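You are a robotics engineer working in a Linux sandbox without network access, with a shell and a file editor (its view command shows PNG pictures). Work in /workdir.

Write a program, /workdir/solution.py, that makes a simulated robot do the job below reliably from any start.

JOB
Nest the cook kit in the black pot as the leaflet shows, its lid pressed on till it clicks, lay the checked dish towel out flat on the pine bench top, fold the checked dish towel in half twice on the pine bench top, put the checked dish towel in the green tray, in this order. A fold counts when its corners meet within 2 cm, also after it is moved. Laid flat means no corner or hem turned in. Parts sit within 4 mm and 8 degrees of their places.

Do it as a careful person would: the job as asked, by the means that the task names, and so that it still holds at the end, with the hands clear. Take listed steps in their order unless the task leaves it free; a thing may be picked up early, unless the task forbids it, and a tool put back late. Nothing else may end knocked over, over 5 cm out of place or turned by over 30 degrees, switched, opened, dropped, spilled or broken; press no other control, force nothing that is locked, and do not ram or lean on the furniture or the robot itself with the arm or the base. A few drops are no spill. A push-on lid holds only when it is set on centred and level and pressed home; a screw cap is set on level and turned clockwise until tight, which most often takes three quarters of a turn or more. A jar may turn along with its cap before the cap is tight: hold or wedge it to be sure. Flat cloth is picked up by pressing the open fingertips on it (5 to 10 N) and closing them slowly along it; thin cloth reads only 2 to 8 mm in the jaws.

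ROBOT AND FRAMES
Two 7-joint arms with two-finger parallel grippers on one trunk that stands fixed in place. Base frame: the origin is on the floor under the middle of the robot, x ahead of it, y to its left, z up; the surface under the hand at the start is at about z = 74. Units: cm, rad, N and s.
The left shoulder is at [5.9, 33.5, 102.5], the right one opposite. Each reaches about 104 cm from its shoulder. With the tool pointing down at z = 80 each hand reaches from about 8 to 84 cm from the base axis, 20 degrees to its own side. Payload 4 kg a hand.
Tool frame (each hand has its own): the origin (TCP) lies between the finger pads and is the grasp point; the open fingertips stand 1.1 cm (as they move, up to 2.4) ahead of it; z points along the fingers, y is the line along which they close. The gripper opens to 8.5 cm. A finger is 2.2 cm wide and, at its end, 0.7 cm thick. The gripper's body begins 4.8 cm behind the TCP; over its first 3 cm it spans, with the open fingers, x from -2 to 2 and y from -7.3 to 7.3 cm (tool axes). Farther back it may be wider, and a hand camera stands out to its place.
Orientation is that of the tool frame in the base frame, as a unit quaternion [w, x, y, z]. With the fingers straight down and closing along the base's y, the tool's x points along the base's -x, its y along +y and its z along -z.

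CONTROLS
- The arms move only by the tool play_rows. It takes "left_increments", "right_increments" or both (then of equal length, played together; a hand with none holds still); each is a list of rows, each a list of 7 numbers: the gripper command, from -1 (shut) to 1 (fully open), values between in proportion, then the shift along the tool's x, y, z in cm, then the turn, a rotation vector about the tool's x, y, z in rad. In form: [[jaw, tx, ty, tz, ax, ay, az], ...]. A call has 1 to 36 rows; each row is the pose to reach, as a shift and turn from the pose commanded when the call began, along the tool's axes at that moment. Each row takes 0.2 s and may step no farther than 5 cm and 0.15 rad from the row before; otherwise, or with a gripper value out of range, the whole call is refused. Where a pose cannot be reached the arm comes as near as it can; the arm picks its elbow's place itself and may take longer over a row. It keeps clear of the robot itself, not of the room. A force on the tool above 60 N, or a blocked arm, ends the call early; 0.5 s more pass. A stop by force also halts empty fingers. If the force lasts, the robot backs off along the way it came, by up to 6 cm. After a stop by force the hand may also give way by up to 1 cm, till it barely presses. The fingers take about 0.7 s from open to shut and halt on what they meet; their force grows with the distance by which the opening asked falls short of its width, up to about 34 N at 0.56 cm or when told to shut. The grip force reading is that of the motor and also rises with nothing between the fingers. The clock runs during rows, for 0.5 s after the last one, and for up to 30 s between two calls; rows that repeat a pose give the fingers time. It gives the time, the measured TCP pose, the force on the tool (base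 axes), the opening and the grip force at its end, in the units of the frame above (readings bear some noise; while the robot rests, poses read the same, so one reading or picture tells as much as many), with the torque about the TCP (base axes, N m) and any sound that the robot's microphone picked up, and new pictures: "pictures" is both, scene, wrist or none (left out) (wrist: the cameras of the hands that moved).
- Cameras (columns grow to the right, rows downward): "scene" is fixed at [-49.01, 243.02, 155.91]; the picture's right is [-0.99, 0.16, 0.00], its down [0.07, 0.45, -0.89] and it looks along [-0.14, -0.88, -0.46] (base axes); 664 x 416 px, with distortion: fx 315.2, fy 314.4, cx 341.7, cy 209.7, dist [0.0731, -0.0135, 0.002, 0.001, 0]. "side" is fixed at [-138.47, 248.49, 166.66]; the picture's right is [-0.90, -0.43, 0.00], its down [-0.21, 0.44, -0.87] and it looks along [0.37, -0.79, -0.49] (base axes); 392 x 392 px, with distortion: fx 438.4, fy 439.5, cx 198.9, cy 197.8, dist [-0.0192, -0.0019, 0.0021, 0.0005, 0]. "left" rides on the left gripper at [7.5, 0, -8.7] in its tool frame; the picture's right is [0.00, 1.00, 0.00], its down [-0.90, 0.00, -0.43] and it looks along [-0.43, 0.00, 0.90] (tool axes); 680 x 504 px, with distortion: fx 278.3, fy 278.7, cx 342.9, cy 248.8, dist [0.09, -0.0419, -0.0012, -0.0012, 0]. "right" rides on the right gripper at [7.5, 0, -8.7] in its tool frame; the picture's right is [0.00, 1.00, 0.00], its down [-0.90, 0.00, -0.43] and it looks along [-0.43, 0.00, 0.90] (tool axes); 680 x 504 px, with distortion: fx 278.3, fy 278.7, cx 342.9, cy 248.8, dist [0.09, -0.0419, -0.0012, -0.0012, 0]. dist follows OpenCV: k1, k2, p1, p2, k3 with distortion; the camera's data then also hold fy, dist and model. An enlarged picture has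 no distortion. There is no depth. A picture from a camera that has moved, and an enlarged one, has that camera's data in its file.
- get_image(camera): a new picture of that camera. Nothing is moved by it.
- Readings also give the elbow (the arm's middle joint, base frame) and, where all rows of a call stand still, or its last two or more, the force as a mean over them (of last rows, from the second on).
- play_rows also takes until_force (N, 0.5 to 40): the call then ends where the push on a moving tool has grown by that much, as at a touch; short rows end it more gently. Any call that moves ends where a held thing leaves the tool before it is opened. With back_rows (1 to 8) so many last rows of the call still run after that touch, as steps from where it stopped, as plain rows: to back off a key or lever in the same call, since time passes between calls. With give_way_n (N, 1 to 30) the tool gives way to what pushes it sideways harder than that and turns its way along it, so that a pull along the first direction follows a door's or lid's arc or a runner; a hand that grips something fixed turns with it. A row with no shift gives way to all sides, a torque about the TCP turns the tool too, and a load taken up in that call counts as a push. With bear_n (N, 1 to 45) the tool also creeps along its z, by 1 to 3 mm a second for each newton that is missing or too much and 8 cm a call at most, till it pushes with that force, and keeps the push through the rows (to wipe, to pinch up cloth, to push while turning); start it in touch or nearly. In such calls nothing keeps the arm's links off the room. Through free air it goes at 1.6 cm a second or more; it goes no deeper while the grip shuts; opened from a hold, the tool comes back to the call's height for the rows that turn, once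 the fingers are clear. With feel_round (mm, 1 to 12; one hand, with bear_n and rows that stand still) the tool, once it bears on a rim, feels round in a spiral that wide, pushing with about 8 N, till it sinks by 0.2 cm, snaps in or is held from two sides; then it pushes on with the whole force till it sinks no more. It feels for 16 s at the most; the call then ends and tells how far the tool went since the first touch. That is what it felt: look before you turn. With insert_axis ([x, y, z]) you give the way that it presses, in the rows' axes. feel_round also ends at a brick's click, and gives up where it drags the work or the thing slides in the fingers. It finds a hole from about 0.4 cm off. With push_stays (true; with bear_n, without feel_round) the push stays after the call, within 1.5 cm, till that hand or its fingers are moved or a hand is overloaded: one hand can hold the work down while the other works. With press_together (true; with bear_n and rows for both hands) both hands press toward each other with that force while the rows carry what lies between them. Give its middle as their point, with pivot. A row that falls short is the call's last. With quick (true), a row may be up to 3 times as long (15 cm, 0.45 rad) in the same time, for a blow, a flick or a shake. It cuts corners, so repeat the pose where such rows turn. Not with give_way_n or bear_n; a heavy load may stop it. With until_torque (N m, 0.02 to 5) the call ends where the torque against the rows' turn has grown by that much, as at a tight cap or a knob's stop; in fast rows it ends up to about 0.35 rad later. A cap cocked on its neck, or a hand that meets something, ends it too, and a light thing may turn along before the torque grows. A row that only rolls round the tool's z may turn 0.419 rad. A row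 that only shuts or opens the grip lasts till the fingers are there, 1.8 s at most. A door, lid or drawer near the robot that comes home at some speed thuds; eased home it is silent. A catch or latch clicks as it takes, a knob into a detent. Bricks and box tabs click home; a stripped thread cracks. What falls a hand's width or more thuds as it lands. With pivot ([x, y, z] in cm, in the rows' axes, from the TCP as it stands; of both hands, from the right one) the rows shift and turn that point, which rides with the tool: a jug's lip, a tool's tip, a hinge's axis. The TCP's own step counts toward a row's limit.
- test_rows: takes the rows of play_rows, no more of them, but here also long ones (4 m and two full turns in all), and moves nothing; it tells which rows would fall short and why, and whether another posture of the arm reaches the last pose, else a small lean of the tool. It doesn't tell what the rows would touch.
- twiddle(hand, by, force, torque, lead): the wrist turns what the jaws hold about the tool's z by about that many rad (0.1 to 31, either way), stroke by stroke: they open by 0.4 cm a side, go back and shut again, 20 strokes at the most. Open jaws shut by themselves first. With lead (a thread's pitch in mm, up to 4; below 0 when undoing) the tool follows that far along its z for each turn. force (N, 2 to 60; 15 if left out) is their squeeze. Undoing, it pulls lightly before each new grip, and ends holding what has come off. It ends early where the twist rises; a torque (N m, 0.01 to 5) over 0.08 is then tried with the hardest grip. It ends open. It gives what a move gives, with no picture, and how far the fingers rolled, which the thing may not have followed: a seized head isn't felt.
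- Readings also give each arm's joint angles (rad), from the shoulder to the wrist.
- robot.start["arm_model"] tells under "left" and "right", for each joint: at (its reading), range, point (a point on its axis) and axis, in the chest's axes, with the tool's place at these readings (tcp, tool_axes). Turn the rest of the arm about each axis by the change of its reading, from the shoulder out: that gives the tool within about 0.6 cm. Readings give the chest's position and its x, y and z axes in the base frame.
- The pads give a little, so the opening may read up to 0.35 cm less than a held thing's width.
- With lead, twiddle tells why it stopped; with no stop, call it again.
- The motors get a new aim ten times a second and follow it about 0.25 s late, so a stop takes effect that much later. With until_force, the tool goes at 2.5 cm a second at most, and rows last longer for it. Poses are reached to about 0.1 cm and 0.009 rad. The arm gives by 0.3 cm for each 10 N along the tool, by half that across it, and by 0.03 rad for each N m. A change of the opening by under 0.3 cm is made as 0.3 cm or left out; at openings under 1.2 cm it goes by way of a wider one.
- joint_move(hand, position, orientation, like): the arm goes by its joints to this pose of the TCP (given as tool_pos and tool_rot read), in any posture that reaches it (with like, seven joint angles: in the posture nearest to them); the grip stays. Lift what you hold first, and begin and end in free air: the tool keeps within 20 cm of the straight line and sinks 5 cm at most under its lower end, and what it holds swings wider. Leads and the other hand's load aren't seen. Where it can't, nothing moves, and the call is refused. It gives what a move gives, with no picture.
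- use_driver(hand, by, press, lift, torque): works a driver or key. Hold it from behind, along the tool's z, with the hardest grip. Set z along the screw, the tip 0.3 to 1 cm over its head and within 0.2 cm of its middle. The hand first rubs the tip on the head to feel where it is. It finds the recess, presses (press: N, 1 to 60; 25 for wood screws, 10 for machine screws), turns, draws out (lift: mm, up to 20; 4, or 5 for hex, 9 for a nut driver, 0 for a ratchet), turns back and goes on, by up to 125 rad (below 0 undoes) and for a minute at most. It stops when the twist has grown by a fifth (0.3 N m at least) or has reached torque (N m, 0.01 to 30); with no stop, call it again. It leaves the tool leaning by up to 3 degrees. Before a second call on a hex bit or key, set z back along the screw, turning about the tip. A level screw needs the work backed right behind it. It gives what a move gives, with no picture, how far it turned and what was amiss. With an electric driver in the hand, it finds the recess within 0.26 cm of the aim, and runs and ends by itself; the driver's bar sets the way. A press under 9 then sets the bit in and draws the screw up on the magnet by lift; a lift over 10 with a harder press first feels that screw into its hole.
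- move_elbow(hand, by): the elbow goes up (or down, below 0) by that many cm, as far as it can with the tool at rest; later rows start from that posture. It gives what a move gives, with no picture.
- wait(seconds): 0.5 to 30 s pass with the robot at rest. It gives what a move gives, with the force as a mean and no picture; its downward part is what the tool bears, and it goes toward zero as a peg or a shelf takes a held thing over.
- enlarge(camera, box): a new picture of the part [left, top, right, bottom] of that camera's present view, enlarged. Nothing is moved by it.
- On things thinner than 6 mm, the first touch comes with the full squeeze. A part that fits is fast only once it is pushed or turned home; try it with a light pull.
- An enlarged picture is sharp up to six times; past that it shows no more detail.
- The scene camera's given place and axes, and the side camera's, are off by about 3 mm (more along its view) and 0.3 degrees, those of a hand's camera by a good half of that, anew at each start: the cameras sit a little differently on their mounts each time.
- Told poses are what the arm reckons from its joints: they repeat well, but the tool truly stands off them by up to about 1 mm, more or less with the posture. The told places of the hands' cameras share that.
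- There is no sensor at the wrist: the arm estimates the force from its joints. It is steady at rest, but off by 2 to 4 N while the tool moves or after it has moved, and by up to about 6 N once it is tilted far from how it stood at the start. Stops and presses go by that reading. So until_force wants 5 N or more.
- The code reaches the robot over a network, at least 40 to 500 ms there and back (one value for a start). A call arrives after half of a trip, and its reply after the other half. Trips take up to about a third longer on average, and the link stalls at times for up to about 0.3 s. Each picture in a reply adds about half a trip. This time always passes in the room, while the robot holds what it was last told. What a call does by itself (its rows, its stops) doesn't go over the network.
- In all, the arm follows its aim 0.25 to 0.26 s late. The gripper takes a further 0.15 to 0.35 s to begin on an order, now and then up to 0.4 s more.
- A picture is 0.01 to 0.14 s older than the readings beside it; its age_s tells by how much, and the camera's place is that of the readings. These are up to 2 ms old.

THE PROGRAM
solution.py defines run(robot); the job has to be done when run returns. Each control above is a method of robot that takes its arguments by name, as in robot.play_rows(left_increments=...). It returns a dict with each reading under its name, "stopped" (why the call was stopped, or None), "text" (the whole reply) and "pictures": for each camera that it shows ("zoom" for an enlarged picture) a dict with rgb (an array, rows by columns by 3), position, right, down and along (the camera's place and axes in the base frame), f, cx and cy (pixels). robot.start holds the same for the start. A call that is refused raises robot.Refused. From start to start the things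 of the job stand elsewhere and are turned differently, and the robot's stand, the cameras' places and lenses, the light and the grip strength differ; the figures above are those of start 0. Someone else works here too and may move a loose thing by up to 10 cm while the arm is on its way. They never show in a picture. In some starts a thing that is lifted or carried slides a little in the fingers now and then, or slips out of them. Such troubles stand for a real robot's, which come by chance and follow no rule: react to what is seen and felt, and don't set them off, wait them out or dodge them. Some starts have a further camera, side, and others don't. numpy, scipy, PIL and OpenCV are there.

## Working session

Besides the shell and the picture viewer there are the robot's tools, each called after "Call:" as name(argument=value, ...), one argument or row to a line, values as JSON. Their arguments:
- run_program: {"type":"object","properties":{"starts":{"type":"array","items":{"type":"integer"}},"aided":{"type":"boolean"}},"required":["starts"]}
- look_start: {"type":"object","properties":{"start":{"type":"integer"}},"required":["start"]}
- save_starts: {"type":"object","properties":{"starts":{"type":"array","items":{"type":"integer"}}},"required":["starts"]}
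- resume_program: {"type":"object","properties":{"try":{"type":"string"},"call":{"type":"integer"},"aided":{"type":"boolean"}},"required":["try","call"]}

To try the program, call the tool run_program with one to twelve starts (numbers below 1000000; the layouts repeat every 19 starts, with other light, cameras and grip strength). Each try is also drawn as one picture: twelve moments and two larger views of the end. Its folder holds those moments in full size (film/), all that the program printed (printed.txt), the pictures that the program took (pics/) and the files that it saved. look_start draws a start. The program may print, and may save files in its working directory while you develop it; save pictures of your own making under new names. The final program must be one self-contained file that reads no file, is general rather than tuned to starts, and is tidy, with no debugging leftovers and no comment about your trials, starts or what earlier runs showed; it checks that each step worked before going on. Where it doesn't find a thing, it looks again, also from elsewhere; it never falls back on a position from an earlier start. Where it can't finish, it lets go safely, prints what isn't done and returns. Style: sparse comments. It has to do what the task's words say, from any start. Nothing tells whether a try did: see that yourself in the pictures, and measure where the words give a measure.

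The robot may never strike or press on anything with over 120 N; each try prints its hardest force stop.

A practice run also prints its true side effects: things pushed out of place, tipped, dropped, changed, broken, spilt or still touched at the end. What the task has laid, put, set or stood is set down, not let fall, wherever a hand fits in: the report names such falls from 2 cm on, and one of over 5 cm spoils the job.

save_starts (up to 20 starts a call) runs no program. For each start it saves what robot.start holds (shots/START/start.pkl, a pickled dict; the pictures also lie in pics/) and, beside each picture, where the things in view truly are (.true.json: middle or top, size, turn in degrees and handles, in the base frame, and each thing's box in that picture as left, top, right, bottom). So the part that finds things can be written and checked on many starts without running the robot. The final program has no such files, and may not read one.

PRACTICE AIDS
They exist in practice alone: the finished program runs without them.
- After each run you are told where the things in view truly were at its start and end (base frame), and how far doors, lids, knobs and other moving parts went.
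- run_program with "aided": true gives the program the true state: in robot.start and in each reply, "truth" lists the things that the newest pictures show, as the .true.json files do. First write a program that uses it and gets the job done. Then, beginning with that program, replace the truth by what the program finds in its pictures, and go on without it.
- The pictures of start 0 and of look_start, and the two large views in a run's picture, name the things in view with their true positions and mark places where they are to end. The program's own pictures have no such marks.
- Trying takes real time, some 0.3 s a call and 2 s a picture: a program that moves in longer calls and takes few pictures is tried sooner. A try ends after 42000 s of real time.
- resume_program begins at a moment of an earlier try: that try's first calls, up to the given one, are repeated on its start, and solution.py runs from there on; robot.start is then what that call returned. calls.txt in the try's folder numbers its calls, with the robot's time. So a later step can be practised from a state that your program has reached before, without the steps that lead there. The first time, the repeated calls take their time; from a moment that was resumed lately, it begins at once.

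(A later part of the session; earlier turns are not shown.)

```bash
cd /workdir && cat src/a_core.py src/e_hands.py
```

```text
"""Nest the cook kit, then flatten the dish towel, fold it twice and lay it in the tray."""
from collections import namedtuple
from itertools import permutations

import cv2
import numpy as np
from scipy import ndimage, optimize
from scipy.spatial.transform import Rotation

BENCH = 74.0
HANDS = ('left', 'right')
SIDE = {'left': 1.0, 'right': -1.0}
SHOULDER = {hand: np.array([5.9, 33.5 * SIDE[hand], 102.5]) for hand in HANDS}
WRIST_LENGTH = 31.0
WRIST_RANGE = (25.4, 72.6)
CAMERA_OUT, CAMERA_BACK = 7.5, 8.7
OPEN = 8.5
DOWN = np.diag([-1.0, 1.0, -1.0])


class Failed(Exception):
    """A step cannot be finished."""


# ---------------------------------------------------------------- geometry

def vec(*values):
    return np.array(values, float)


def at(xy, z):
    return vec(xy[0], xy[1], z)


def norm(v):
    return float(np.linalg.norm(v))


def unit(v):
    return np.asarray(v, float) / max(norm(v), 1e-9)


def heading(angle):
    return vec(np.cos(angle), np.sin(angle))


def angle_of(v):
    return float(np.arctan2(v[1], v[0]))


def across(v):
    return vec(-v[1], v[0])


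def wrap(angle, near=0.0, period=2 * np.pi):
    return near + (angle - near + period / 2) % period - period / 2


def tip_ahead(gap):
    """How far the fingertips stand ahead of the TCP at this opening."""
    return np.sqrt(5.75 ** 2 - (gap / 2 - 0.57) ** 2) - 3.32


class Pose(namedtuple('Pose', 'p yaw gap lean', defaults=[(0.0, 0.0)])):
    """TCP place, turn about the vertical, opening, and the way the fingers lean (rad).

    At yaw 0 the fingers close along y and the camera stands out toward -x.
    """

    @property
    def matrix(self):
        tilt = Rotation.from_rotvec([self.lean[1], -self.lean[0], 0.0])
        return (tilt * Rotation.from_euler('z', self.yaw)).as_matrix() @ DOWN

    def but(self, **changes):
        return self._replace(**changes)

    def shifted(self, x=0.0, y=0.0, z=0.0):
        return self.but(p=self.p + vec(x, y, z))

    def blend(self, other, t):
        return Pose(self.p + (other.p - self.p) * t, self.yaw + (other.yaw - self.yaw) * t, other.gap,
                    np.add(self.lean, np.subtract(other.lean, self.lean) * t))


def easy_yaw(hand, xy):
    """The yaw in the middle of the wrist's range: the camera points away from the shoulder."""
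    return angle_of(np.subtract(xy[:2], SHOULDER[hand][:2])) + np.pi * SIDE[hand]


def unwound(hand, pose):
    return pose.but(yaw=wrap(pose.yaw, easy_yaw(hand, pose.p)))


def twist(hand, xy, yaw):
    return abs(wrap(yaw - easy_yaw(hand, xy)))


def wrist_distance(hand, pose):
    return norm(pose.p - pose.matrix[:, 2] * WRIST_LENGTH - SHOULDER[hand])


def within_reach(hand, pose, limit=0.9):
    """The pose with the least further lean that the arm can reach."""
    outward = unit((pose.p - SHOULDER[hand])[:2])
    way = outward if wrist_distance(hand, pose) > WRIST_RANGE[1] else -outward
    for lean in np.arange(0.0, limit, 0.02):
        leaned = pose.but(lean=np.add(pose.lean, way * lean))
        if WRIST_RANGE[0] <= wrist_distance(hand, leaned) <= WRIST_RANGE[1]:
            break
    return leaned


def camera_pose(hand, xy, height, yaw, gap=OPEN):
    """The pose that puts the hand's camera at this place, looking down."""
    pose = Pose(at(xy, height), yaw, gap)
    for _ in range(3):
        pose = pose.but(p=at(xy, height) - pose.matrix @ vec(CAMERA_OUT, 0.0, -CAMERA_BACK))
        pose = within_reach(hand, pose.but(lean=(0.0, 0.0)))
    return pose


def aimed_pose(hand, target, height, yaw=np.pi):
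    """The pose that has this place on the bench in the middle of the camera's free view."""
    xy = vec(*target[:2])
    for _ in range(8):
        pose = camera_pose(hand, xy, height, yaw)
        ray = pose.matrix @ vec(-0.155, 0.0, 1.0)
        xy += 0.5 * (target[:2] - xy - ray[:2] * (BENCH - height) / ray[2])
    return pose


# ---------------------------------------------------------------- pictures

class View:
    """A picture with its camera."""

    def __init__(self, picture, correction=(0.0, 0.0, 0.0)):
        self.rgb = np.asarray(picture['rgb'], np.float32)
        self.origin = np.asarray(picture['position'], float) + correction
        self.axes = np.array([picture['right'], picture['down'], picture['along']], float)
        self.focal = vec(picture['f'], picture.get('fy', picture['f']))
        self.centre = vec(picture['cx'], picture['cy'])
        self.dist = np.asarray(picture.get('dist', np.zeros(5)), float)

    def project(self, points):
        local = (np.asarray(points, float) - self.origin) @ self.axes.T
        depth = np.maximum(local[..., 2], 1e-3)
        x, y = local[..., 0] / depth, local[..., 1] / depth
        r2 = x * x + y * y
        k1, k2, p1, p2, k3 = self.dist
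        radial = 1 + r2 * (k1 + r2 * (k2 + r2 * k3))
        u = x * radial + 2 * p1 * x * y + p2 * (r2 + 2 * x * x)
        v = y * radial + p1 * (r2 + 2 * y * y) + 2 * p2 * x * y
        pixels = np.stack([u, v], -1) * self.focal + self.centre
        pixels[r2 > 2.2] = -1e4
        return pixels

    def sample(self, points):
        """Colours at a 2-D array of points, and which of them the picture holds."""
        pixels = self.project(points).astype(np.float32)
        height, width = self.rgb.shape[:2]
        seen = (pixels >= 1).all(-1) & (pixels[..., 0] < width - 2) & (pixels[..., 1] < height - 2)
        colours = cv2.remap(self.rgb, pixels[..., 0], pixels[..., 1], cv2.INTER_LINEAR,
                            borderMode=cv2.BORDER_REPLICATE)
        return colours, seen

    def past_fingers(self, points, gap=0.0):
        """Which of the points lie in the part of the picture that the fingers leave free."""
        column, row = np.moveaxis((self.project(points) - self.centre) / self.focal, -1, 0)
        return (row < 0.13) | (row < 0.55) & (abs(column) < 0.04 * (gap - 0.8))


# ---------------------------------------------------------------- the arms

class Arms:
    def __init__(self, robot):
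        self.robot = robot
        self.last = robot.start
        self.gap = {hand: OPEN for hand in HANDS}
        self.mount = {hand: np.zeros(3) for hand in HANDS}
        self.sounds = []

    def note(self, reply):
        self.last = reply
        self.sounds += [line for line in reply['text'].splitlines() if line.startswith('heard')]
        return reply['stopped']

    def matrix(self, hand):
        w, x, y, z = self.last[hand + '_tool_rot']
        return Rotation.from_quat([x, y, z, w]).as_matrix()

    def pose(self, hand):
        matrix = self.matrix(hand)
        lean = unit(matrix[:2, 2]) * np.arccos(np.clip(-matrix[2, 2], -1, 1))
        upright = Rotation.from_rotvec([-lean[1], lean[0], 0.0]).as_matrix() @ matrix
        yaw = np.arctan2(-upright[0, 1], upright[1, 1])
        return unwound(hand, Pose(vec(*self.last[hand + '_tool_pos']), yaw, self.gap[hand], lean))

    def width(self, hand):
        return self.last[hand + '_finger_gap']

    def squeeze(self, hand):
        return self.last[hand + '_grip_force']

    def force(self, hand):
        return vec(*self.last[hand + '_force'])

    def rows(self, hand, poses):
        p, matrix = self.pose(hand).p, self.matrix(hand)
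        return [[float(np.clip(2 * pose.gap / OPEN - 1, -1, 1)), *map(float, matrix.T @ (pose.p - p)),
                 *map(float, Rotation.from_matrix(matrix.T @ pose.matrix).as_rotvec())] for pose in poses]

    def paths(self, legs, step, turn_step=0.13):
        """Rows along straight legs, each a {hand: pose}."""
        here = {hand: self.pose(hand) for hand in legs[0]}
        paths = {hand: [] for hand in here}
        for leg in legs:
            leg = {hand: unwound(hand, goal) for hand, goal in leg.items()}
            count = 1
            for hand, goal in leg.items():
                turn = abs(goal.yaw - here[hand].yaw) + norm(np.subtract(goal.lean, here[hand].lean))
                count = max(count, int(np.ceil(max(norm(goal.p - here[hand].p) / step, turn / turn_step))))
            for hand, goal in leg.items():
                paths[hand] += [here[hand].blend(goal, (i + 1) / count) for i in range(count)]
                here[hand] = goal
        return paths

    def play(self, paths, **options):
        """Run equally long lists of poses; returns why they were stopped, or None."""
        while any(paths.values()):
            paths = self.paths([{hand: path[i] for hand, path in paths.items()}
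                                for i in range(len(next(iter(paths.values()))))], 4.9, 0.148)
            part = {hand: path[:21] for hand, path in paths.items()}
            paths = {hand: path[21:] for hand, path in paths.items()}
            stopped = self.note(self.robot.play_rows(
                **{hand + '_increments': self.rows(hand, path) for hand, path in part.items()}, **options))
            self.gap.update({hand: path[-1].gap for hand, path in part.items()})
            if stopped:
                return stopped
            if 'out of reach' in self.last['text'] and any(
                    norm(self.pose(hand).p - path[-1].p) > 1.5 for hand, path in part.items()):
                return 'out of reach'
        return None

    def both(self, *legs, step=4.0, **options):
        return self.play(self.paths(legs, step), **options)

    def move(self, hand, *poses, step=4.0, **options):
        return self.both(*[{hand: pose} for pose in poses], step=step, **options)

    def jaws(self, hands, gaps, **options):
        rows = [[float(np.clip(2 * gap / OPEN - 1, -1, 1))] + [0.0] * 6 for gap in gaps]
        self.gap.update({hand: gaps[-1] for hand in hands})
        return self.note(self.robot.play_rows(**{hand + '_increments': rows for hand in hands}, **options))

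    def travel(self, hand, goal, height, **options):
        """Up to the height, across, and down to the goal."""
        here = self.pose(hand)
        poses = [within_reach(hand, goal.but(p=at(goal.p, max(height, goal.p[2]))))]
        if here.p[2] < height - 0.5:
            poses.insert(0, within_reach(hand, here.but(p=at(here.p, height))))
        if goal.p[2] < height - 0.01:
            poses.append(within_reach(hand, goal))
        return self.move(hand, *poses, **options)

    def settle(self, hand, goal):
        """Take out what a move left over."""
        if norm(goal.p - self.pose(hand).p) > 0.07:
            self.move(hand, goal)

    def pause(self, seconds):
        self.note(self.robot.wait(seconds=seconds))

    def square_up(self, hand, pose):
        """Go to a pose in free air by the joints, with the elbow up and the wrist unwound."""
        pose = unwound(hand, pose)
        easy = easy_yaw(hand, pose.p)
        like = [-SIDE[hand] * wrap(easy - np.pi), 0.4, 0.0, 1.5, 0.0, 1.3, SIDE[hand] * (easy - pose.yaw)]
        x, y, z, w = map(float, Rotation.from_matrix(pose.matrix).as_quat())
        self.note(self.robot.joint_move(hand=hand, position=pose.p.tolist(), orientation=[w, x, y, z],
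                                        like=[float(angle) for angle in like]))

    def look(self, hand, box=None):
        if box is None:
            picture = self.robot.get_image(camera=hand)['pictures'][hand]
        else:
            picture = self.robot.enlarge(camera=hand, box=[int(v) for v in box])['pictures']['zoom']
        return View(picture, self.matrix(hand) @ self.mount[hand])


# ---------------------------------------------------------------- handling cloth

# Two pinches on a level line: its middle, its direction from the right hand to the left, its length,
# and how far the hands turn outward on the way to it.
Line = namedtuple('Line', 'middle angle span toe', defaults=[0.0])


class Upset(Exception):
    """The cloth has moved, was missed or has slipped."""


def tip_pose(hand, tip, yaw, gap, lean=(0.0, 0.0)):
    """The pose that has the fingertips at this place, leaning further if it must to reach."""
    pose = Pose(tip, yaw, gap, lean)
    for _ in range(2):
        pose = within_reach(hand, pose.but(p=tip - pose.matrix[:, 2] * tip_ahead(gap), lean=lean))
    return pose.but(p=tip - pose.matrix[:, 2] * tip_ahead(gap))


def pinch_pose(hand, place, yaw, gap, obstacles, slack=0.7, lean=0.0):
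    """The nearest pose to this one that keeps both fingertips level on the bench; None if there is none."""
    choices = [(more, turn) for more in np.arange(-12, 13) * 0.05 for turn in np.linspace(-slack, slack, 15)]
    for more, turn in sorted(choices, key=lambda pair: abs(pair[0]) + abs(pair[1])):
        pose = Pose(at(place, BENCH + 0.2), yaw + turn, gap, (lean + more) * heading(yaw + turn))
        pose = pose.but(p=pose.p + vec(0, 0, 1.1 * abs(np.sin(lean + more))) - pose.matrix[:, 2] * tip_ahead(gap))
        if WRIST_RANGE[0] <= wrist_distance(hand, pose) <= WRIST_RANGE[1] and clearance(pose, obstacles) > 0.8:
            return pose
    return None


def least_twisted(hand, angle, stations):
    """This angle or its opposite, whichever winds the wrist less at the stations (place, turn by then)."""
    return min((angle, angle + np.pi), key=lambda yaw: max(twist(hand, xy, yaw + turn) for xy, turn in stations))


class Fingers:
    """Pinches, carries and lays cloth."""

    def __init__(self, arms):
        self.arms = arms

    def tip(self, hand):
        pose = self.arms.pose(hand)
        return pose.p + pose.matrix[:, 2] * tip_ahead(self.arms.width(hand))

    def holding(self, hand):
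        return self.arms.gap[hand] == 0 and self.arms.width(hand) > 0.08

    def stroke(self, hands, gap, press, rows, anchor=(0.0, 0.0)):
        """Open or close steadily with the fingertips pressed on the bench; the finger toward `anchor` stays put."""
        paths = {}
        for hand in hands:
            here = self.arms.pose(hand)
            paths[hand] = [here.but(p=here.p - here.matrix[:, 2] * (tip_ahead(now) - tip_ahead(here.gap))
                                    + at(anchor, 0) * (here.gap - now) / 2, gap=now)
                           for now in [*np.linspace(here.gap, gap, rows + 1)[1:], gap]]
        self.arms.play(paths, bear_n=press)
        self.arms.gap.update(dict.fromkeys(hands, gap))

    def press(self, poses, force):
        """Set the fingertips down on the cloth."""
        arms = self.arms
        arms.both({hand: within_reach(hand, pose.shifted(z=3)) for hand, pose in poses.items()})
        arms.both({hand: pose.shifted(z=0.2) for hand, pose in poses.items()}, step=0.5, until_force=force + 4)
        arms.play({hand: [arms.pose(hand).but(gap=pose.gap)] * 7 for hand, pose in poses.items()}, bear_n=force)

    def pinch(self, poses, press, anchor):
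        """Press the open fingertips on the cloth and close them along it; returns the hands that hold."""
        arms, hands = self.arms, list(poses)
        self.press(poses, press)
        self.stroke(hands, 0.0, press, 10, anchor)
        arms.both({hand: arms.pose(hand).shifted(z=0.4) for hand in hands})
        for _ in range(4):
            log('  pinched', *['%s %.2f/%.0f' % (hand[0], arms.width(hand), arms.squeeze(hand)) for hand in hands])
            weak = [hand for hand in hands if self.holding(hand) and (arms.squeeze(hand) < 15 or arms.width(hand) > 0.62)]
            if not weak:
                break
            arms.jaws(weak, [max(arms.width(hand) for hand in weak) + 0.4, 0.0, 0.0])
        return [hand for hand in hands if self.holding(hand)]

    def spread(self, hands, gap, wipes=None):
        """Let go on the bench, smoothing out what was pinched up, and lift the hands."""
        arms = self.arms
        arms.jaws(hands, [0.0] * 4, bear_n=3)
        self.stroke(hands, gap, 3, 6)
        if wipes:
            arms.both({hand: arms.pose(hand).shifted(*wipes[hand]) for hand in hands}, step=0.5, bear_n=3)
        self.withdraw(hands)

    def withdraw(self, hands, rise=9.0):
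        self.arms.both({hand: within_reach(hand, self.arms.pose(hand).shifted(z=rise)) for hand in hands}, step=2.5)

    def line(self):
        left, right = self.tip('left'), self.tip('right')
        return Line((left + right) / 2, wrap(angle_of(left - right), np.pi / 2), norm((left - right)[:2]))

    def check(self, hands, stopped):
        if not all(self.holding(hand) for hand in hands) or stopped and 'force on the tool changed' not in stopped:
            raise Upset(stopped)

    def lead(self, hand, *tips, turn=0.0, step=4.0):
        """Move one pinch through these places."""
        yaw = self.arms.pose(hand).yaw + turn
        self.check([hand], self.arms.move(hand, *[tip_pose(hand, tip, yaw, self.arms.gap[hand]) for tip in tips], step=step))

    def carry(self, *lines, step=3.0, **options):
        """Move both pinches through these lines; the hands turn with the line."""
        here = self.line()
        start = {hand: self.arms.pose(hand) for hand in HANDS}
        turns = {hand: start[hand].yaw - here.angle for hand in HANDS}
        slope = self.tip('left')[2] - here.middle[2]
        paths = {hand: [] for hand in HANDS}
        for goal in lines:
            swing = abs(goal.angle - here.angle)
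            length = norm(goal.middle - here.middle) + (swing * here.span + abs(goal.span - here.span)) / 2
            count = int(np.ceil(max((length + abs(slope)) / step, (swing + abs(goal.toe - here.toe)) / 0.09, 1)))
            for t in np.arange(1, count + 1) / count:
                middle, angle, span, toe = (a + (b - a) * t for a, b in zip(here, goal))
                for hand in HANDS:
                    tip = middle + SIDE[hand] * at(heading(angle) * span / 2, slope * (1 - t))
                    yaw = angle + turns[hand] + SIDE[hand] * toe
                    paths[hand].append(tip_pose(hand, tip, yaw, self.arms.gap[hand], self.splay(hand, angle, span)))
            here, slope = goal, 0.0
        stopped = self.arms.play(paths, **options)
        self.check(HANDS, stopped)
        return stopped

    @staticmethod
    def splay(hand, angle, span):
        """The lean that keeps two hands apart when their pinches are close."""
        return -SIDE[hand] * heading(angle) * 0.2 * ramp(span, 24, 19)

    def stretch(self, limit):
        """Draw the hands apart until the cloth between them is taut; returns their distance."""
        if self.carry(self.line()._replace(span=limit), step=0.5, until_force=7):
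            self.carry(self.line()._replace(span=self.line().span - 0.9))
        return self.line().span
```

```bash
cd /workdir && cat src/d_cloth.py src/f_bench.py dev/dbg.py dev/t.py dev/t_s1.py; cat dev/lg.sh
```

```text
# ---------------------------------------------------------------- seeing the towel

PITCH = 3.96
CHECKS = np.array([9, 11])
SIZE = CHECKS * PITCH
WHITE, PALE, DARK = 0.3, 0.75, 1.04

# A corner: its tip, the directions of its short and its long hem, and how unlike a flat corner it looks.
Corner = namedtuple('Corner', 'tip hems flaw')


def weave(along, over):
    """The towel's blueness at a place measured from a crossing, along and across the dark stripe."""
    pale, dark = (ramp(abs(wrap(distance, 0.0, PITCH)), 0.8, 0.35) for distance in (along, over))
    return WHITE + np.maximum(pale * (PALE - WHITE), dark * (DARK - WHITE))


def widened(grid, mask, radius):
    return ndimage.distance_transform_edt(~mask) * grid.cell <= radius


class Cloth:
    """What a picture shows of the towel, taken as lying on the bench."""

    def __init__(self, view, pine, low, high, gap=OPEN, z=BENCH + 0.3):
        self.grid = grid = Grid(low, high, 0.2)
        points = grid.points(z)
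        colours, seen = view.sample(points)
        self.seen = seen & view.past_fingers(points, gap)
        tint = tints(colours, pine)
        self.blue = np.clip(tint[..., BLUE] - tint[..., RED], 0, DARK) * ramp(tint[..., BLUE], -0.1, 0.05) * self.seen
        self.stripes = ndimage.binary_opening((self.blue > 0.55) & (tint[..., BLUE] > 0.3), iterations=1)
        labels, count = ndimage.label(~widened(grid, ~widened(grid, self.stripes, 2.4), 2.4))
        sizes = np.bincount(labels[self.stripes], minlength=count + 2)[1:]
        self.mask = ndimage.binary_fill_holes(labels == sizes.argmax() + 1)
        self.area = self.mask.sum() * grid.cell ** 2
        self.points = grid.xy[self.mask]

    def best_matches(self, scores, floor, spacing):
        """Places, layer numbers and values of the local best of a stack of score maps."""
        best, which = scores.max(0), scores.argmax(0)
        peaks = (best == ndimage.maximum_filter(best, int(spacing / self.grid.cell))) & (best > floor)
        return zip(self.grid.xy[peaks], which[peaks], best[peaks])

    def crossings(self):
        """Places where two stripes cross flat, and the dark stripe's direction at each."""
        offsets, weight = self.grid.disc(1.7)
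        mean = correlate(self.blue, weight)
        spread = np.sqrt(np.maximum(correlate(self.blue ** 2, weight) - mean ** 2, 0.02))
        angles, scores = np.arange(30) * np.pi / 30, []
        for angle in angles:
            pattern = weave(offsets @ heading(angle), offsets @ across(heading(angle)))
            pattern -= (pattern * weight).sum()
            scores.append(correlate(self.blue, pattern * weight / np.sqrt((pattern ** 2 * weight).sum())) / spread)
        found = list(self.best_matches(np.array(scores) * self.mask, 0.78, 4.6))
        return np.reshape([xy for xy, _, _ in found], (-1, 2)), [heading(angles[k]) for _, k, _ in found]

    def lattice(self):
        """The largest unbroken patch of crossings, as an array of places by column and row (nan: none)."""
        places, ways = self.crossings()
        free, best = set(range(len(places))), {(0, 0): vec(np.nan, np.nan)}
        while free:
            first = free.pop()
            patch, queue = {(0, 0): places[first]}, [((0, 0), ways[first])]
            for cell, way in queue:
                for step in ((1, 0), (-1, 0), (0, 1), (0, -1)):
                    onward = step[0] * way + step[1] * across(way)
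                    offsets = places - patch[cell]
                    misses = np.hypot((offsets @ onward - PITCH + 0.3) / 1.1, offsets @ across(onward) / 1.2)
                    k, there = misses.argmin(), (cell[0] + step[0], cell[1] + step[1])
                    if misses[k] < 1 and k in free and there not in patch and abs(ways[k] @ way) > 0.85:
                        free.remove(k)
                        patch[there] = places[k]
                        queue.append((there, ways[k] * np.sign(ways[k] @ way)))
            best = max(best, patch, key=len)
        cells = np.array(list(best)) - np.min(list(best), axis=0)
        lattice = np.full((*(cells.max(0) + 1), 2), np.nan)
        lattice[tuple(cells.T)] = list(best.values())
        return lattice

    def corners(self):
        """The corners that lie fairly flat with bare bench beside them, best first."""
        offsets, _ = self.grid.disc(5.6)
        shapes, flaws = [], []
        for angle in np.arange(48) * np.pi / 24:
            ways = heading(angle), across(heading(angle))
            a, b = offsets @ ways[0], offsets @ ways[1]
            inside = ramp(np.minimum(a, b) + PITCH / 2, -0.2, 0.2)
            weight = np.maximum(abs(a + 0.1), abs(b + 0.1)) < 2.9
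            beside = (abs(np.minimum(a, b) + 3.4) < 0.6) & (np.maximum(a, b) < 3.5)
            weight = weight / weight.sum()
            energy = correlate(self.blue ** 2, weight)
            clutter = correlate(self.stripes | ~self.seen, beside / beside.sum())
            for hems, pattern in ((ways, weave(a, b) * inside), (ways[::-1], weave(b, a) * inside)):
                error = energy - 2 * correlate(self.blue, weight * pattern) + (weight * pattern ** 2).sum()
                flaws.append(np.sqrt(np.maximum(error, 0)) + clutter)
                shapes.append(hems)
        found = [Corner(xy - PITCH / 2 * (shapes[k][0] + shapes[k][1]), shapes[k], -float(score))
                 for xy, k, score in self.best_matches(-np.array(flaws) - ~self.mask, -0.25, 8.0)]
        return sorted(found, key=lambda corner: corner.flaw)

    def short_stubs(self, lattice):
        """How many stripes end short of where the hem should be."""
        count = 0
        for rows in (lattice, lattice[::-1], lattice.swapaxes(0, 1), lattice.swapaxes(0, 1)[::-1]):
            outer = np.where(np.isnan(rows[0]), 2 * rows[1] - rows[2], rows[0])
            inner = np.where(np.isnan(rows[1]), (outer + rows[2]) / 2, rows[1])
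            for end, before in zip(outer[1:-1], inner[1:-1]):
                way = unit(end - before)
                spots = end + 1.4 * way + np.outer([-0.4, 0.0, 0.4], across(way))
                count += not (np.isfinite(spots).all() and self.grid.read(self.blue, spots).max() > 0.5)
        return count

    def shift_from(self, earlier, place):
        """How far the cloth round this place has moved since an earlier picture, or None if it is unlike."""
        offsets = np.moveaxis(np.mgrid[-30:31, -30:31], 0, -1) * 0.2
        shared = self.grid.read(self.seen, place + offsets) > 0.99
        now = self.grid.read(blur(self.blue, 1.5), place + offsets)[shared]
        before = blur(earlier.blue, 1.0)
        best = np.zeros(2)
        for step in (0.25, 0.04):
            shifts = best + np.moveaxis(np.mgrid[-5:6, -5:6], 0, -1).reshape(-1, 2) * step
            scores = [np.nan_to_num(np.corrcoef(now, earlier.grid.read(before, place + offsets[shared] - shift))[0, 1])
                      for shift in shifts]
            best = shifts[np.argmax(scores)]
        log('  shift', best, max(scores))
        return best if max(scores) > 0.6 else None

    def outline(self):
        """The smallest rectangle round the cloth: its middle, the way of its shorter sides, and its sides."""
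        middle, sides, degrees = cv2.minAreaRect(self.points.astype(np.float32))
        angle = np.radians(degrees) + np.pi / 2 * (sides[1] < sides[0])
        return vec(*middle), heading(wrap(angle, 0.0, np.pi)), np.sort(sides)


def sheet_fit(lattice, cell):
    """The place of a lattice cell and the steps along columns and rows there, from the crossings round it."""
    cells = np.argwhere(np.isfinite(lattice[..., 0]))
    weight = np.exp(-np.linalg.norm(cells - cell, axis=1) / 0.8)[:, None]
    terms = np.column_stack([np.ones(len(cells)), cells - cell])
    return np.linalg.lstsq(terms * weight, lattice[tuple(cells.T)] * weight, rcond=None)[0]


def sheet_corners(lattice, found):
    """The corners of a whole lattice: as found where they lie flat, else where they belong."""
    corners = []
    for signs in ((1, 1), (1, -1), (-1, 1), (-1, -1)):
        place, *steps = sheet_fit(lattice, np.where(np.array(signs) > 0, 0, CHECKS - 1))
        hems = tuple(sign * unit(step) for sign, step in zip(signs, steps))
        missing = np.isnan(lattice[::signs[0], ::signs[1], 0][:2, :2])
        spare = Corner(place - PITCH / 2 * (hems[0] + hems[1]), hems, 0.25 + 0.06 * missing.sum())
        near = [corner for corner in found if norm(corner.tip - spare.tip) < 2 and not missing[0, 0]]
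        corners.append(near[0] if near else spare)
    return corners


# ---------------------------------------------------------------- the bench and the tray

TRAY_SIDE, TRAY_RIM, TRAY_FLOOR = 29.0, BENCH + 3.0, BENCH + 0.4
LANE = 54.0

Tray = namedtuple('Tray', 'centre turn')


def find_tray(view, pine):
    """The middle and turn of what the picture shows of the green tray, and whether that is all of it."""
    grid = Grid((5, -105), (95, 10), 0.2)
    colours, seen = view.sample(grid.points(TRAY_RIM))
    tint = tints(colours, pine)
    green = seen & (tint[..., BLUE] < -0.08) & (tint[..., RED] < -0.22)
    labels, _ = ndimage.label(ndimage.binary_opening(green, iterations=2))
    cells = grid.xy[labels == np.bincount(labels[labels > 0], minlength=2)[1:].argmax() + 1]
    if len(cells) * grid.cell ** 2 < 100:
        return None, False
    centre, sides, degrees = cv2.minAreaRect(cells.astype(np.float32))
    log('  tray', centre, sides, wrap(degrees, 0, 90), 'true', TRUTH.get('camp tray', {}).get('top'), TRUTH.get('camp tray', {}).get('yaw'))
    tray = Tray(vec(*centre), wrap(np.radians(degrees), 0.0, np.pi / 2))
    return tray, max(abs(side - TRAY_SIDE) for side in sides) < 1.6


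def brightening(view, pine, grid, axis):
    """The change of lightness across each line of the grid, as a median along the line."""
    colours, seen = view.sample(grid.points(BENCH))
    light = np.where(seen, tints(colours, pine)[..., LIGHT], np.nan)
    change = np.roll(light, -3, axis) - np.roll(light, 3, axis)
    profile = np.median(np.nan_to_num(change), axis=1 - axis)
    profile[:3] = profile[-3:] = 0
    return ndimage.uniform_filter1d(profile, 3)


class Bench:
    """Knows the free part of the bench top, and slides the tray out of it and back."""

    def __init__(self, arms, pot):
        self.arms, self.pot = arms, pot
        self.pine = {}
        self.tray = self.home = None

    def place(self, out, right):
        """A place given from the bench's near edge and from the kit board's right edge."""
        return vec(self.edge + out, self.board - right)

    def look(self, hand, target, height, yaw=np.pi):
        self.arms.travel(hand, aimed_pose(hand, target, height, yaw), 92)
        view = self.arms.look(hand)
        self.pine.setdefault(hand, pine_colour(view))
        return view

    def survey(self):
        """Find the bench's near edge and the board's right edge."""
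        for target in (vec(40, -16), vec(34, -6), vec(46, -24)):
            view = self.look('right', self.pot * vec(0, 1) + target, 126)
            grid = Grid((12, self.pot[1] - 40), (42, self.pot[1] - 4), 0.25)
            rise = brightening(view, self.pine['right'], grid, 0)
            self.edge = grid.xy[np.flatnonzero(rise > 0.2).max(initial=3) - 3, 0, 0]
            grid = Grid((self.edge + 6, self.pot[1] - 26), (self.edge + 30, self.pot[1] + 10), 0.25)
            fall = -brightening(view, self.pine['right'], grid, 1)
            self.board = grid.xy[0, np.argmax(fall > 0.6 * fall.max()) + 3, 1]
            log('bench', self.edge, self.board, rise.max(), fall.max(), 'pot says', self.pot - vec(30.3, 6.8))
            if rise.max() > 0.2 and fall.max() > 0.13:
                return
        raise Failed('the free part of the bench is not found')

    def locate_tray(self, guess):
        for offset in ((0, 0), (0, 0), (0, 0), (0, -12), (0, 0), (6, 12), (0, 0)):
            aim = guess + offset
            tray, whole = find_tray(self.look('right', aim, 126), self.pine['right'])
            if whole and norm(tray.centre - aim) < 7:
                return tray
            guess = tray.centre if tray else guess
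        raise Failed('the tray is not found')

    @staticmethod
    def rim_grip(tray, gap):
        """The right hand's pose astride the middle of the tray's left rim."""
        rim = tray.centre + across(heading(tray.turn)) * (TRAY_SIDE / 2 - 0.2)
        return Pose(at(rim, TRAY_RIM - 1.6 + tip_ahead(0.0)), tray.turn + np.pi, gap)

    def slide_tray(self, goal):
        """Take the tray by its rim and slide it to the goal."""
        arms = self.arms
        for _ in range(6):
            self.tray = tray = self.locate_tray(self.tray.centre)
            if norm(tray.centre - goal.centre) < 1.5 and abs(tray.turn - goal.turn) < 0.08:
                return
            grip = self.rim_grip(tray, 3.0)
            arms.travel('right', within_reach('right', grip.shifted(z=3)), 88)
            if not arms.move('right', within_reach('right', grip), step=0.5, until_force=7):
                arms.jaws(['right'], [0.0] * 2)
                log('  rim', arms.width('right'), arms.squeeze('right'))
                if 0.12 < arms.width('right') < 1.0:
                    self.home = self.home or tray
                    stages = [Tray(tray.centre + (goal.centre - tray.centre) * vec(min(2 * t, 1), t),
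                                   tray.turn + (goal.turn - tray.turn) * t) for t in (0.5, 1.0)]
                    arms.move('right', *[within_reach('right', self.rim_grip(stage, 0.0)) for stage in stages], step=1.5)
                    self.tray = goal
                arms.jaws(['right'], [1.6] * 2)
            arms.move('right', within_reach('right', arms.pose('right').shifted(z=8)))
        raise Failed('the tray does not slide')

    def bring_tray(self, right):
        """Set the tray square at the bench's edge, its left rim this far from the board."""
        self.tray = self.tray or Tray(self.place(20, 55), 0.0)
        self.slide_tray(Tray(self.place(TRAY_SIDE / 2 + 2.5, right + TRAY_SIDE / 2), 0.0))

    def return_tray(self):
        if self.home:
            self.slide_tray(self.home)

# ================================================================ development hooks
import pickle, traceback, os, time as _time
KEEP, TRUTH, TAG = [], {}, ['']

class Spy:
    def __init__(s, robot):
        s._r = robot; s.Refused = robot.Refused; s.start = robot.start; s.now = dict(robot.start); s._note(robot.start); s.n = 0
    def _note(s, r):
        for t in r.get('truth') or []: TRUTH[t['name']] = t
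        if 'left_tool_pos' in r: s.now = {k: v for k, v in r.items() if k not in ('pictures', 'truth', 'arm_model')}
        if r.get('pictures'):
            pics = {k: dict(p, rgb=cv2.imencode('.png', np.ascontiguousarray(p['rgb']))[1]) for k, p in r['pictures'].items() if k not in ('scene', 'side')}
            KEEP.append({'pictures': pics, 'truth': r.get('truth'), 'last': s.now, 'tag': TAG[0]})
        for x in (r.get('text') or '').split('\n'):
            if 'out of reach' in x or 'heard' in x or ('stopped' in x and 'force on the tool changed' not in x): log('   !!', x[:170])
        return r
    def __getattr__(s, name):
        f = getattr(s._r, name)
        def call(**kw):
            s.n += name != 'test_rows'
            return s._note(f(**kw)) if name != 'test_rows' else f(**kw)
        return call

SPY, LOG = [None], []
def log(*a):
    s = SPY[0]
    def f(v):
        if isinstance(v, (np.ndarray, list, tuple)):
            try: return str(np.round(np.array(v, float), 2).tolist())
            except Exception: return str(v)
        return f'{v:.2f}' if isinstance(v, (float, np.floating)) else str(v)
    LOG.append((f"[{s.n} {s.now.get('time', 0):.0f}s p{len(KEEP) - 1}] " if s else '') + ' '.join(f(v) for v in a))

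def spied(body):
    def run(robot):
        SPY[0] = Spy.__new__(Spy); SPY[0].n = 0; SPY[0].now = {}; SPY[0].__init__(robot)
        try:
            body(SPY[0])
        except Exception:
            log(traceback.format_exc()); print(traceback.format_exc().strip().split('\n')[-1][-200:])
        finally:
            pickle.dump(KEEP, open('keep.pkl', 'wb')); open('log.txt', 'w').write('\n'.join(LOG) + '\n')
    return run

TRUE_NAME = {'pot': 'black billy pot', 'windscreen ring': 'windscreen ring', 'brass dish': 'brass dish', 'can stove': 'purple can stove', 'flame cover': 'orange flame cover', 'fuel measure': 'white fuel measure', 'lid': 'billy lid'}
def T(part): return np.array(TRUTH.get(TRUE_NAME[part.name], {}).get('centre', [np.nan] * 3)[:2])
def TZ(part): return TRUTH.get(TRUE_NAME[part.name], {}).get('centre', [np.nan] * 3)[2] - part.height / 2
def towel(tag=''):
    t = TRUTH['checked dish towel']; C = np.array(t['own_corners'])
    log(tag, 'towel', ' '.join('%.0f,%.0f,%.1f' % (c[0], c[1], c[2] - 74) for c in C), t['lies_open'], 'top %.1f' % (t['top_z'] - 74), 'sides', ' '.join('%.1f' % norm(C[i] - C[i - 1]) for i in range(4))); return C
def corners_now():
    SPY[0].get_image(camera='scene'); KEEP.pop()
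    return np.array(TRUTH['checked dish towel']['own_corners'])
def folds(tag):
    C = corners_now() if tag in ('laid', 'hang') else np.array(TRUTH['checked dish towel']['own_corners'])
    if np.ptp(C[:, :2], axis=0).max() > 20:
        C = C[np.argsort(-C[:, 1])]; P = [c[np.argsort(-c[:, 2])] for c in (C[:2], C[2:])]
        log('RESULT', tag, 'bottom-top L', np.round(P[0][1] - P[0][0], 1), 'R', np.round(P[1][1] - P[1][0], 1))
    elif tag == 'hang':
        log('RESULT', tag, np.round(C - C.mean(0), 1))
    else:
        log('  by index', np.round(C - vec(*C.mean(0)[:2], 74), 1))
        C = C[np.argsort(-C[:, 2])]
        log('RESULT', tag, 'max %.1f' % max(norm((a - b)[:2]) for a in C for b in C), np.round(C[1:] - C[0], 1))
def laid(*a):
    C = corners_now(); t = TRUTH['checked dish towel']
    log('RESULT lay', *a, t['lies_open'], 'top %.1f' % (t['top_z'] - 74), ' '.join('%.1f' % norm(C[i] - C[i - 1]) for i in range(4)))
def aimed(poses):
    if TAG[0] == 'fold1':
        C = np.array(TRUTH['checked dish towel']['own_corners'])[:, :2]
        M = [(C[i] + C[i - 1]) / 2 for i in range(4) if norm(C[i] - C[i - 1]) > 39]
        if len(M) == 2:
            tips = {h: (p.p + p.matrix[:, 2] * tip_ahead(p.gap))[:2] for h, p in poses.items()}
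            n = across(unit(M[0] - M[1])); n *= np.sign(n @ across(tips['left'] - tips['right']))
            log('RESULT aim back', [(t - M[0]) @ n for t in tips.values()])
import random as _random
VARIANT = {}
def pick(name, options):
    v = _random.SystemRandom().choice(options); log('RESULT pick', name, v) if name != 'style' else 0; return v
FIX = {}
_pick = pick
def pick(name, options): return _pick(name, [FIX[name]] if name in FIX else options)
def setup(robot, E, B):
    a = Arms(robot); a.pause(0.5)
    b = Bench(a, vec(E + 30.3, B + 6.8)); b.edge, b.board = E, B
    b.tray = Tray(b.place(17, 68.5), 0.0)
    return a, b, Towel(a, b)
def closeups(arms):
    if FIX.get('close'):
        for h in HANDS: arms.look(h, (270, 280, 410, 384))
def show(tag):
    C = corners_now(); log('RESULT', tag, np.round(C - vec(0, 0, 74), 1), 'top %.1f' % (TRUTH['checked dish towel']['top_z'] - 74), 'max %.1f' % max(norm(p - q) for p in C for q in C)); return C
SCENE = []
def side(tag, p, half=20):
    if not SCENE: SCENE.append(View(SPY[0].get_image(camera='scene')['pictures']['scene'])); KEEP.pop()
    u, v = SCENE[0].project(np.array([p], float))[0]; old, TAG[0] = TAG[0], tag
    SPY[0].enlarge(camera='scene', box=[int(u - half), int(v - half * 0.7), int(u + half), int(v + half * 0.7)]); TAG[0] = old
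def one_fold(a, f, place, ridge, gap, press, depth, y, E, hand='right'):
    pose = pinch_pose(hand, place, ridge, gap, [], 0.0, 0.0)
    a.travel(hand, within_reach(hand, pose.shifted(z=8)), 90)
    f.pinch({hand: pose}, press, (0, 0)); show('pinched')
    tip = f.tip(hand); high = BENCH + depth + 3
    f.lead(hand, at(tip, high), step=2.0); a.pause(0.5); show('hang')
    f.lead(hand, vec(E + 20, y, high), turn=wrap(np.pi / 2 - a.pose(hand).yaw, 0, np.pi)); side('hang', (E + 20, y, 86), 26)
    f.lead(hand, vec(E - 3, y, high), step=2.5); a.pause(0.8); end = E + depth + 6
    f.lead(hand, vec(E - 3, y, high - 8), vec(end - 7, y, BENCH + 4), vec(end - 1, y, BENCH + 1.5), vec(end, y, BENCH + 0.8), step=1.5); show('laid')
    a.jaws([hand], [2.0] * 2); a.move(hand, a.pose(hand).shifted(x=2.6), step=0.7); f.withdraw([hand])
def press_slide(a, f, hand, place, yaw, gap, shift, press=3):
    pose = pinch_pose(hand, place, yaw, gap, [], 0.0, 0.0)
    a.travel(hand, within_reach(hand, pose.shifted(z=4)), 88)
    a.move(hand, pose.shifted(z=0.5), step=0.5, until_force=10)
    a.play({hand: [a.pose(hand).but(gap=gap)] * 5}, bear_n=press)
    a.move(hand, a.pose(hand).shifted(*shift), step=0.6, bear_n=press)
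    f.withdraw([hand])
def restore(a, f, spots=(10.5,)):
    for along in spots:
        C = corners_now()[:, :2]; L, R = (C[1] + C[2]) / 2, (C[0] + C[3]) / 2
        places = {'left': L + vec(along, -2.5), 'right': R + vec(along, 2.5)}
        poses = {h: pinch_pose(h, p, SIDE[h] * np.pi / 2, 8.4, [], 0.0, -0.15) for h, p in places.items()}
        a.both({h: within_reach(h, a.pose(h).but(p=p.p + vec(0, 6 * SIDE[h], 9))) for h, p in poses.items()})
        a.both(*[{h: within_reach(h, p.shifted(y=y * SIDE[h], z=r)) for h, p in poses.items()} for y, r in ((6, 9), (0, 9), (0, 2))])
        a.both({h: p.shifted(z=0.3) for h, p in poses.items()}, step=0.7, until_force=10)
        a.play({h: [a.pose(h).but(gap=8.4)] * 5 for h in HANDS}, bear_n=3)
        goal = {'left': vec(29.3, -22 + 18.2), 'right': vec(29.3, -22 - 18.2)}
        a.both({h: a.pose(h).shifted(*(goal[h] - c)) for h, c in zip(HANDS, (L, R))}, step=1.0, bear_n=3)
        f.withdraw(HANDS)
        if np.ptp(corners_now()[:, 1]) > 35: break
def shape(tag):
    C = corners_now(); P = C[:, :2]; u = (P[1] - P[0] + P[2] - P[3]) / 2; w = (P[3] - P[0] + P[2] - P[1]) / 2
    log('RESULT', tag, 'shear %.2f' % (w @ unit(u)), 'diag', [norm(P[0] - P[2]), norm(P[1] - P[3])]); return P
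def quad(tag):
    C = corners_now(); log('RESULT', tag, 'max %.1f' % max(norm(p - q) for p in C for q in C), np.round(C - C.mean(0), 1), 'at', np.round(C.mean(0) - vec(0, 0, 74), 1), 'top %.1f' % (TRUTH['checked dish towel']['top_z'] - 74))

def body(robot):
    a = Arms(robot)
    a.square_up('left', camera_pose('left', (56, 24), 126, np.pi)); a.square_up('right', camera_pose('right', (56, -36), 126, np.pi))
    view = a.look('left'); pot = find_parts(view, [POT])['pot']
    b = Bench(a, pot); b.pine['left'] = pine_colour(view); TAG[0] = 'bench'
    b.survey(); Towel(a, b).run()

run = spied(body)

def stow1(a, b, t, cloth, gap, inset, press):
    f = t.fingers; C = corners_now(); x = np.median(C[:, 0]) + 17.8 - inset; tray = b.tray
    poses = {h: pinch_pose(h, vec(x, yy), np.pi / 2, gap, [], 0, -0.2 * SIDE[h]) for h, yy in zip(HANDS, (-4.2, -20.8))}
    a.both(*[{h: within_reach(h, p.shifted(z=r)) for h, p in poses.items()} for r in (16, 8)])
    f.press(poses, press); f.stroke(HANDS, 0.0, press, 12); a.both({h: a.pose(h).shifted(z=0.4) for h in HANDS})
    log('RESULT grip', [a.width(h) for h in HANDS], [a.squeeze(h) for h in HANDS], corners_now()[:, 0] - C[:, 0]); quad('pinched')
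    here = f.line(); y = tray.centre[1]; x0 = tray.centre[0] - TRAY_SIDE / 2; end = tray.centre[0] + 4.0
    def line(x, z): return Line(vec(x, y, z), np.pi / 2, here.span)
    high = TRAY_RIM + 12
    f.carry(here._replace(middle=at(here.middle - vec(6, 0, 0), high)), step=2.0); quad('lifted')
    f.carry(line(x0 + 12, high), line(x0 - 2, high), step=2.5); a.pause(0.8); quad('hang'); side('hang', (x0 - 2, y, 84))
    f.carry(line(x0 - 2, high - 2), line(end - 7, TRAY_RIM + 5), line(end + 1, TRAY_FLOOR + 4), line(end, TRAY_FLOOR + 0.8), step=1.5); quad('laid'); TAG[0] = 'laid'; a.look('left')
    a.jaws(HANDS, [0.0] * 4, bear_n=4); f.stroke(HANDS, gap + 1.2, 4, 10); quad('spread'); f.withdraw(HANDS)
    TAG[0] = 'stowed'; t.look(tray.centre, 112); quad('stowed'); side('end', (x0 + 15, y, 76))
def body(robot):
    a, b, t = setup(robot, 21.75, 2.0); f = t.fingers; t.layers = 4; b.tray = Tray(vec(38.8, -41.5), 0.0)
    quad('before'); stow1(a, b, t, None, 6.6, 5.9, 10)
run = spied(body)
cd /workdir; R=${1:-$(ls runs | tail -1)}; cat runs/$R*/log.txt | sed 's/^\[\([0-9]*\)[^]]*\] */\1 /; s/RESULT //; s/, /,/g' | grep -v "${2:-zzzz}" | cut -c1-170
```

```bash
cd /workdir && cat src/b_see.py; ls; ls tries 2>/dev/null | tail -30; nproc; free -g
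```

```text
class Grid:
    """A square-celled map of a level patch; rows run along x, columns along y."""

    def __init__(self, low, high, cell):
        self.low, self.cell = np.asarray(low, float), cell
        self.shape = tuple(np.ceil((np.asarray(high) - self.low) / cell).astype(int))
        self.xy = self.place(np.moveaxis(np.indices(self.shape), 0, -1))

    def place(self, index):
        return self.low + np.asarray(index) * self.cell

    def index(self, xy):
        return (np.asarray(xy)[..., :2] - self.low) / self.cell

    def points(self, z):
        return np.dstack([self.xy, np.full(self.shape, z)])

    def read(self, layer, xy):
        index = np.moveaxis(self.index(xy), -1, 0)
        flat = ndimage.map_coordinates(layer.astype(np.float32), index.reshape(2, -1), order=1)
        return flat.reshape(index.shape[1:])

    def peak(self, layer):
        return self.place(np.unravel_index(layer.argmax(), self.shape)), float(layer.max())

    def distance(self, xy):
        return np.linalg.norm(self.xy - xy, axis=-1)

    def disc(self, outer, inner=-1.0):
        """Offsets of a kernel's cells, and weights that average over a ring."""
        reach = int(np.ceil(outer / self.cell)) + 1
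        offsets = np.moveaxis(np.mgrid[-reach:reach + 1, -reach:reach + 1], 0, -1) * self.cell
        radius = np.linalg.norm(offsets, axis=-1)
        weight = np.clip(np.minimum(outer - radius, radius - inner) / self.cell + 0.5, 0, 1)
        return offsets, (weight / weight.sum()).astype(np.float32)

    def ring_mean(self, layer, outer, inner=-1.0):
        return correlate(layer, self.disc(outer, inner)[1])


def correlate(layer, kernel):
    return cv2.filter2D(layer.astype(np.float32), -1, kernel.astype(np.float32), borderType=cv2.BORDER_CONSTANT)


def blur(layer, sigma):
    return cv2.GaussianBlur(layer.astype(np.float32), (0, 0), sigma)


def ramp(value, low, high):
    return np.clip((value - low) / (high - low), 0, 1)


def log_colour(colours):
    return np.log(colours + 14.0)


LIGHT, RED, BLUE = range(3)


def tints(colours, reference):
    """Lightness, redness and blueness against a reference colour."""
    change = log_colour(colours) - reference
    return np.stack([change.mean(-1), change[..., 0] - change[..., 1], change[..., 2] - change[..., 1]], -1)


def pine_colour(view):
    """The colour of the bench top in this picture: the brighter, warmer part of what lies level with it."""
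    points = Grid((25, -80), (80, 55), 1.0).points(BENCH)
    colours, seen = view.sample(points)
    colours = log_colour(colours[seen & view.past_fingers(points)])
    warmth = colours[:, 0] - colours[:, 2]
    colours = colours[warmth >= np.percentile(warmth, 30)]
    lightness = colours.mean(1)
    return np.median(colours[lightness >= np.median(lightness)], axis=0)


def edge_field(colours, seen, soft=0.035):
    """Edge direction as a doubled angle, of length near 1 on a clear edge."""
    smooth = blur(log_colour(colours), 0.8)
    dx, dy = np.gradient(smooth, axis=(0, 1))
    xx, yy, xy = (blur((a * b).mean(-1), 0.8) for a, b in ((dx, dx), (dy, dy), (dx, dy)))
    scale = seen / (xx + yy + soft ** 2)
    return (xx - yy) * scale, 2 * xy * scale


def circle_evidence(grid, colours, seen, radius):
    """For each cell, how much of a circle round it lies on edges that run along it."""
    cosine, sine = edge_field(colours, seen)
    offsets, weight = grid.disc(radius + 0.1, radius - 0.1)
    angle = 2 * np.arctan2(offsets[..., 1], offsets[..., 0])
    return correlate(cosine, weight * np.cos(angle)) + correlate(sine, weight * np.sin(angle))


Circle = namedtuple('Circle', 'centre radius support')


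def fit_circle(view, centre, z, radius, reach=0.5, spread=0.0, bright=False):
    """The level circle that best fits the edges (or bright lines) near a guess; support is 0 to 1."""
    spokes = heading(np.linspace(0, 2 * np.pi, 120, endpoint=False)).T
    cell = 0.02
    for span in (reach, 0.12):
        margin = 1.5 * span + spread + 0.4
        radii = np.arange(radius - margin, radius + margin, cell)
        ring = centre + spokes[:, None] * radii[None, :, None]
        colours, seen = view.sample(np.dstack([ring, np.full(ring.shape[:2], z)]))
        smooth = ndimage.gaussian_filter(log_colour(colours), (0.7, 0.05 / cell, 0), mode=('wrap', 'nearest', 'nearest'))
        if bright:
            light = smooth.mean(-1)
            strength = np.maximum(light - ndimage.grey_opening(light, (1, int(0.4 / cell))), 0) * 6 * seen
        else:
            strength = np.sqrt((np.gradient(smooth, cell, axis=1) ** 2).mean(-1)) * seen
        strength /= strength + 1.2
        steps = np.linspace(-span, span, 25)
        shifts = np.stack(np.meshgrid(steps, steps), -1).reshape(-1, 2)
        best = Circle(centre, radius, -1.0)
        for size in radius + np.arange(-spread, spread + 1e-6, 0.01):
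            where = (size + shifts @ spokes.T - radii[0]) / cell
            rays = np.broadcast_to(np.arange(len(spokes)), where.shape)
            scores = ndimage.map_coordinates(strength, [rays, where], order=1).mean(1)
            if scores.max() > best.support:
                best = Circle(centre + shifts[scores.argmax()], size, float(scores.max()))
        centre = best.centre
    return best
all_truth.txt
dev
mk.sh
pics
runs
shots
solution.py
src
start0
v
2
               total        used        free      shared  buff/cache   available
Mem:               3           0           3           0           0           3
Swap:              0           0           0
```

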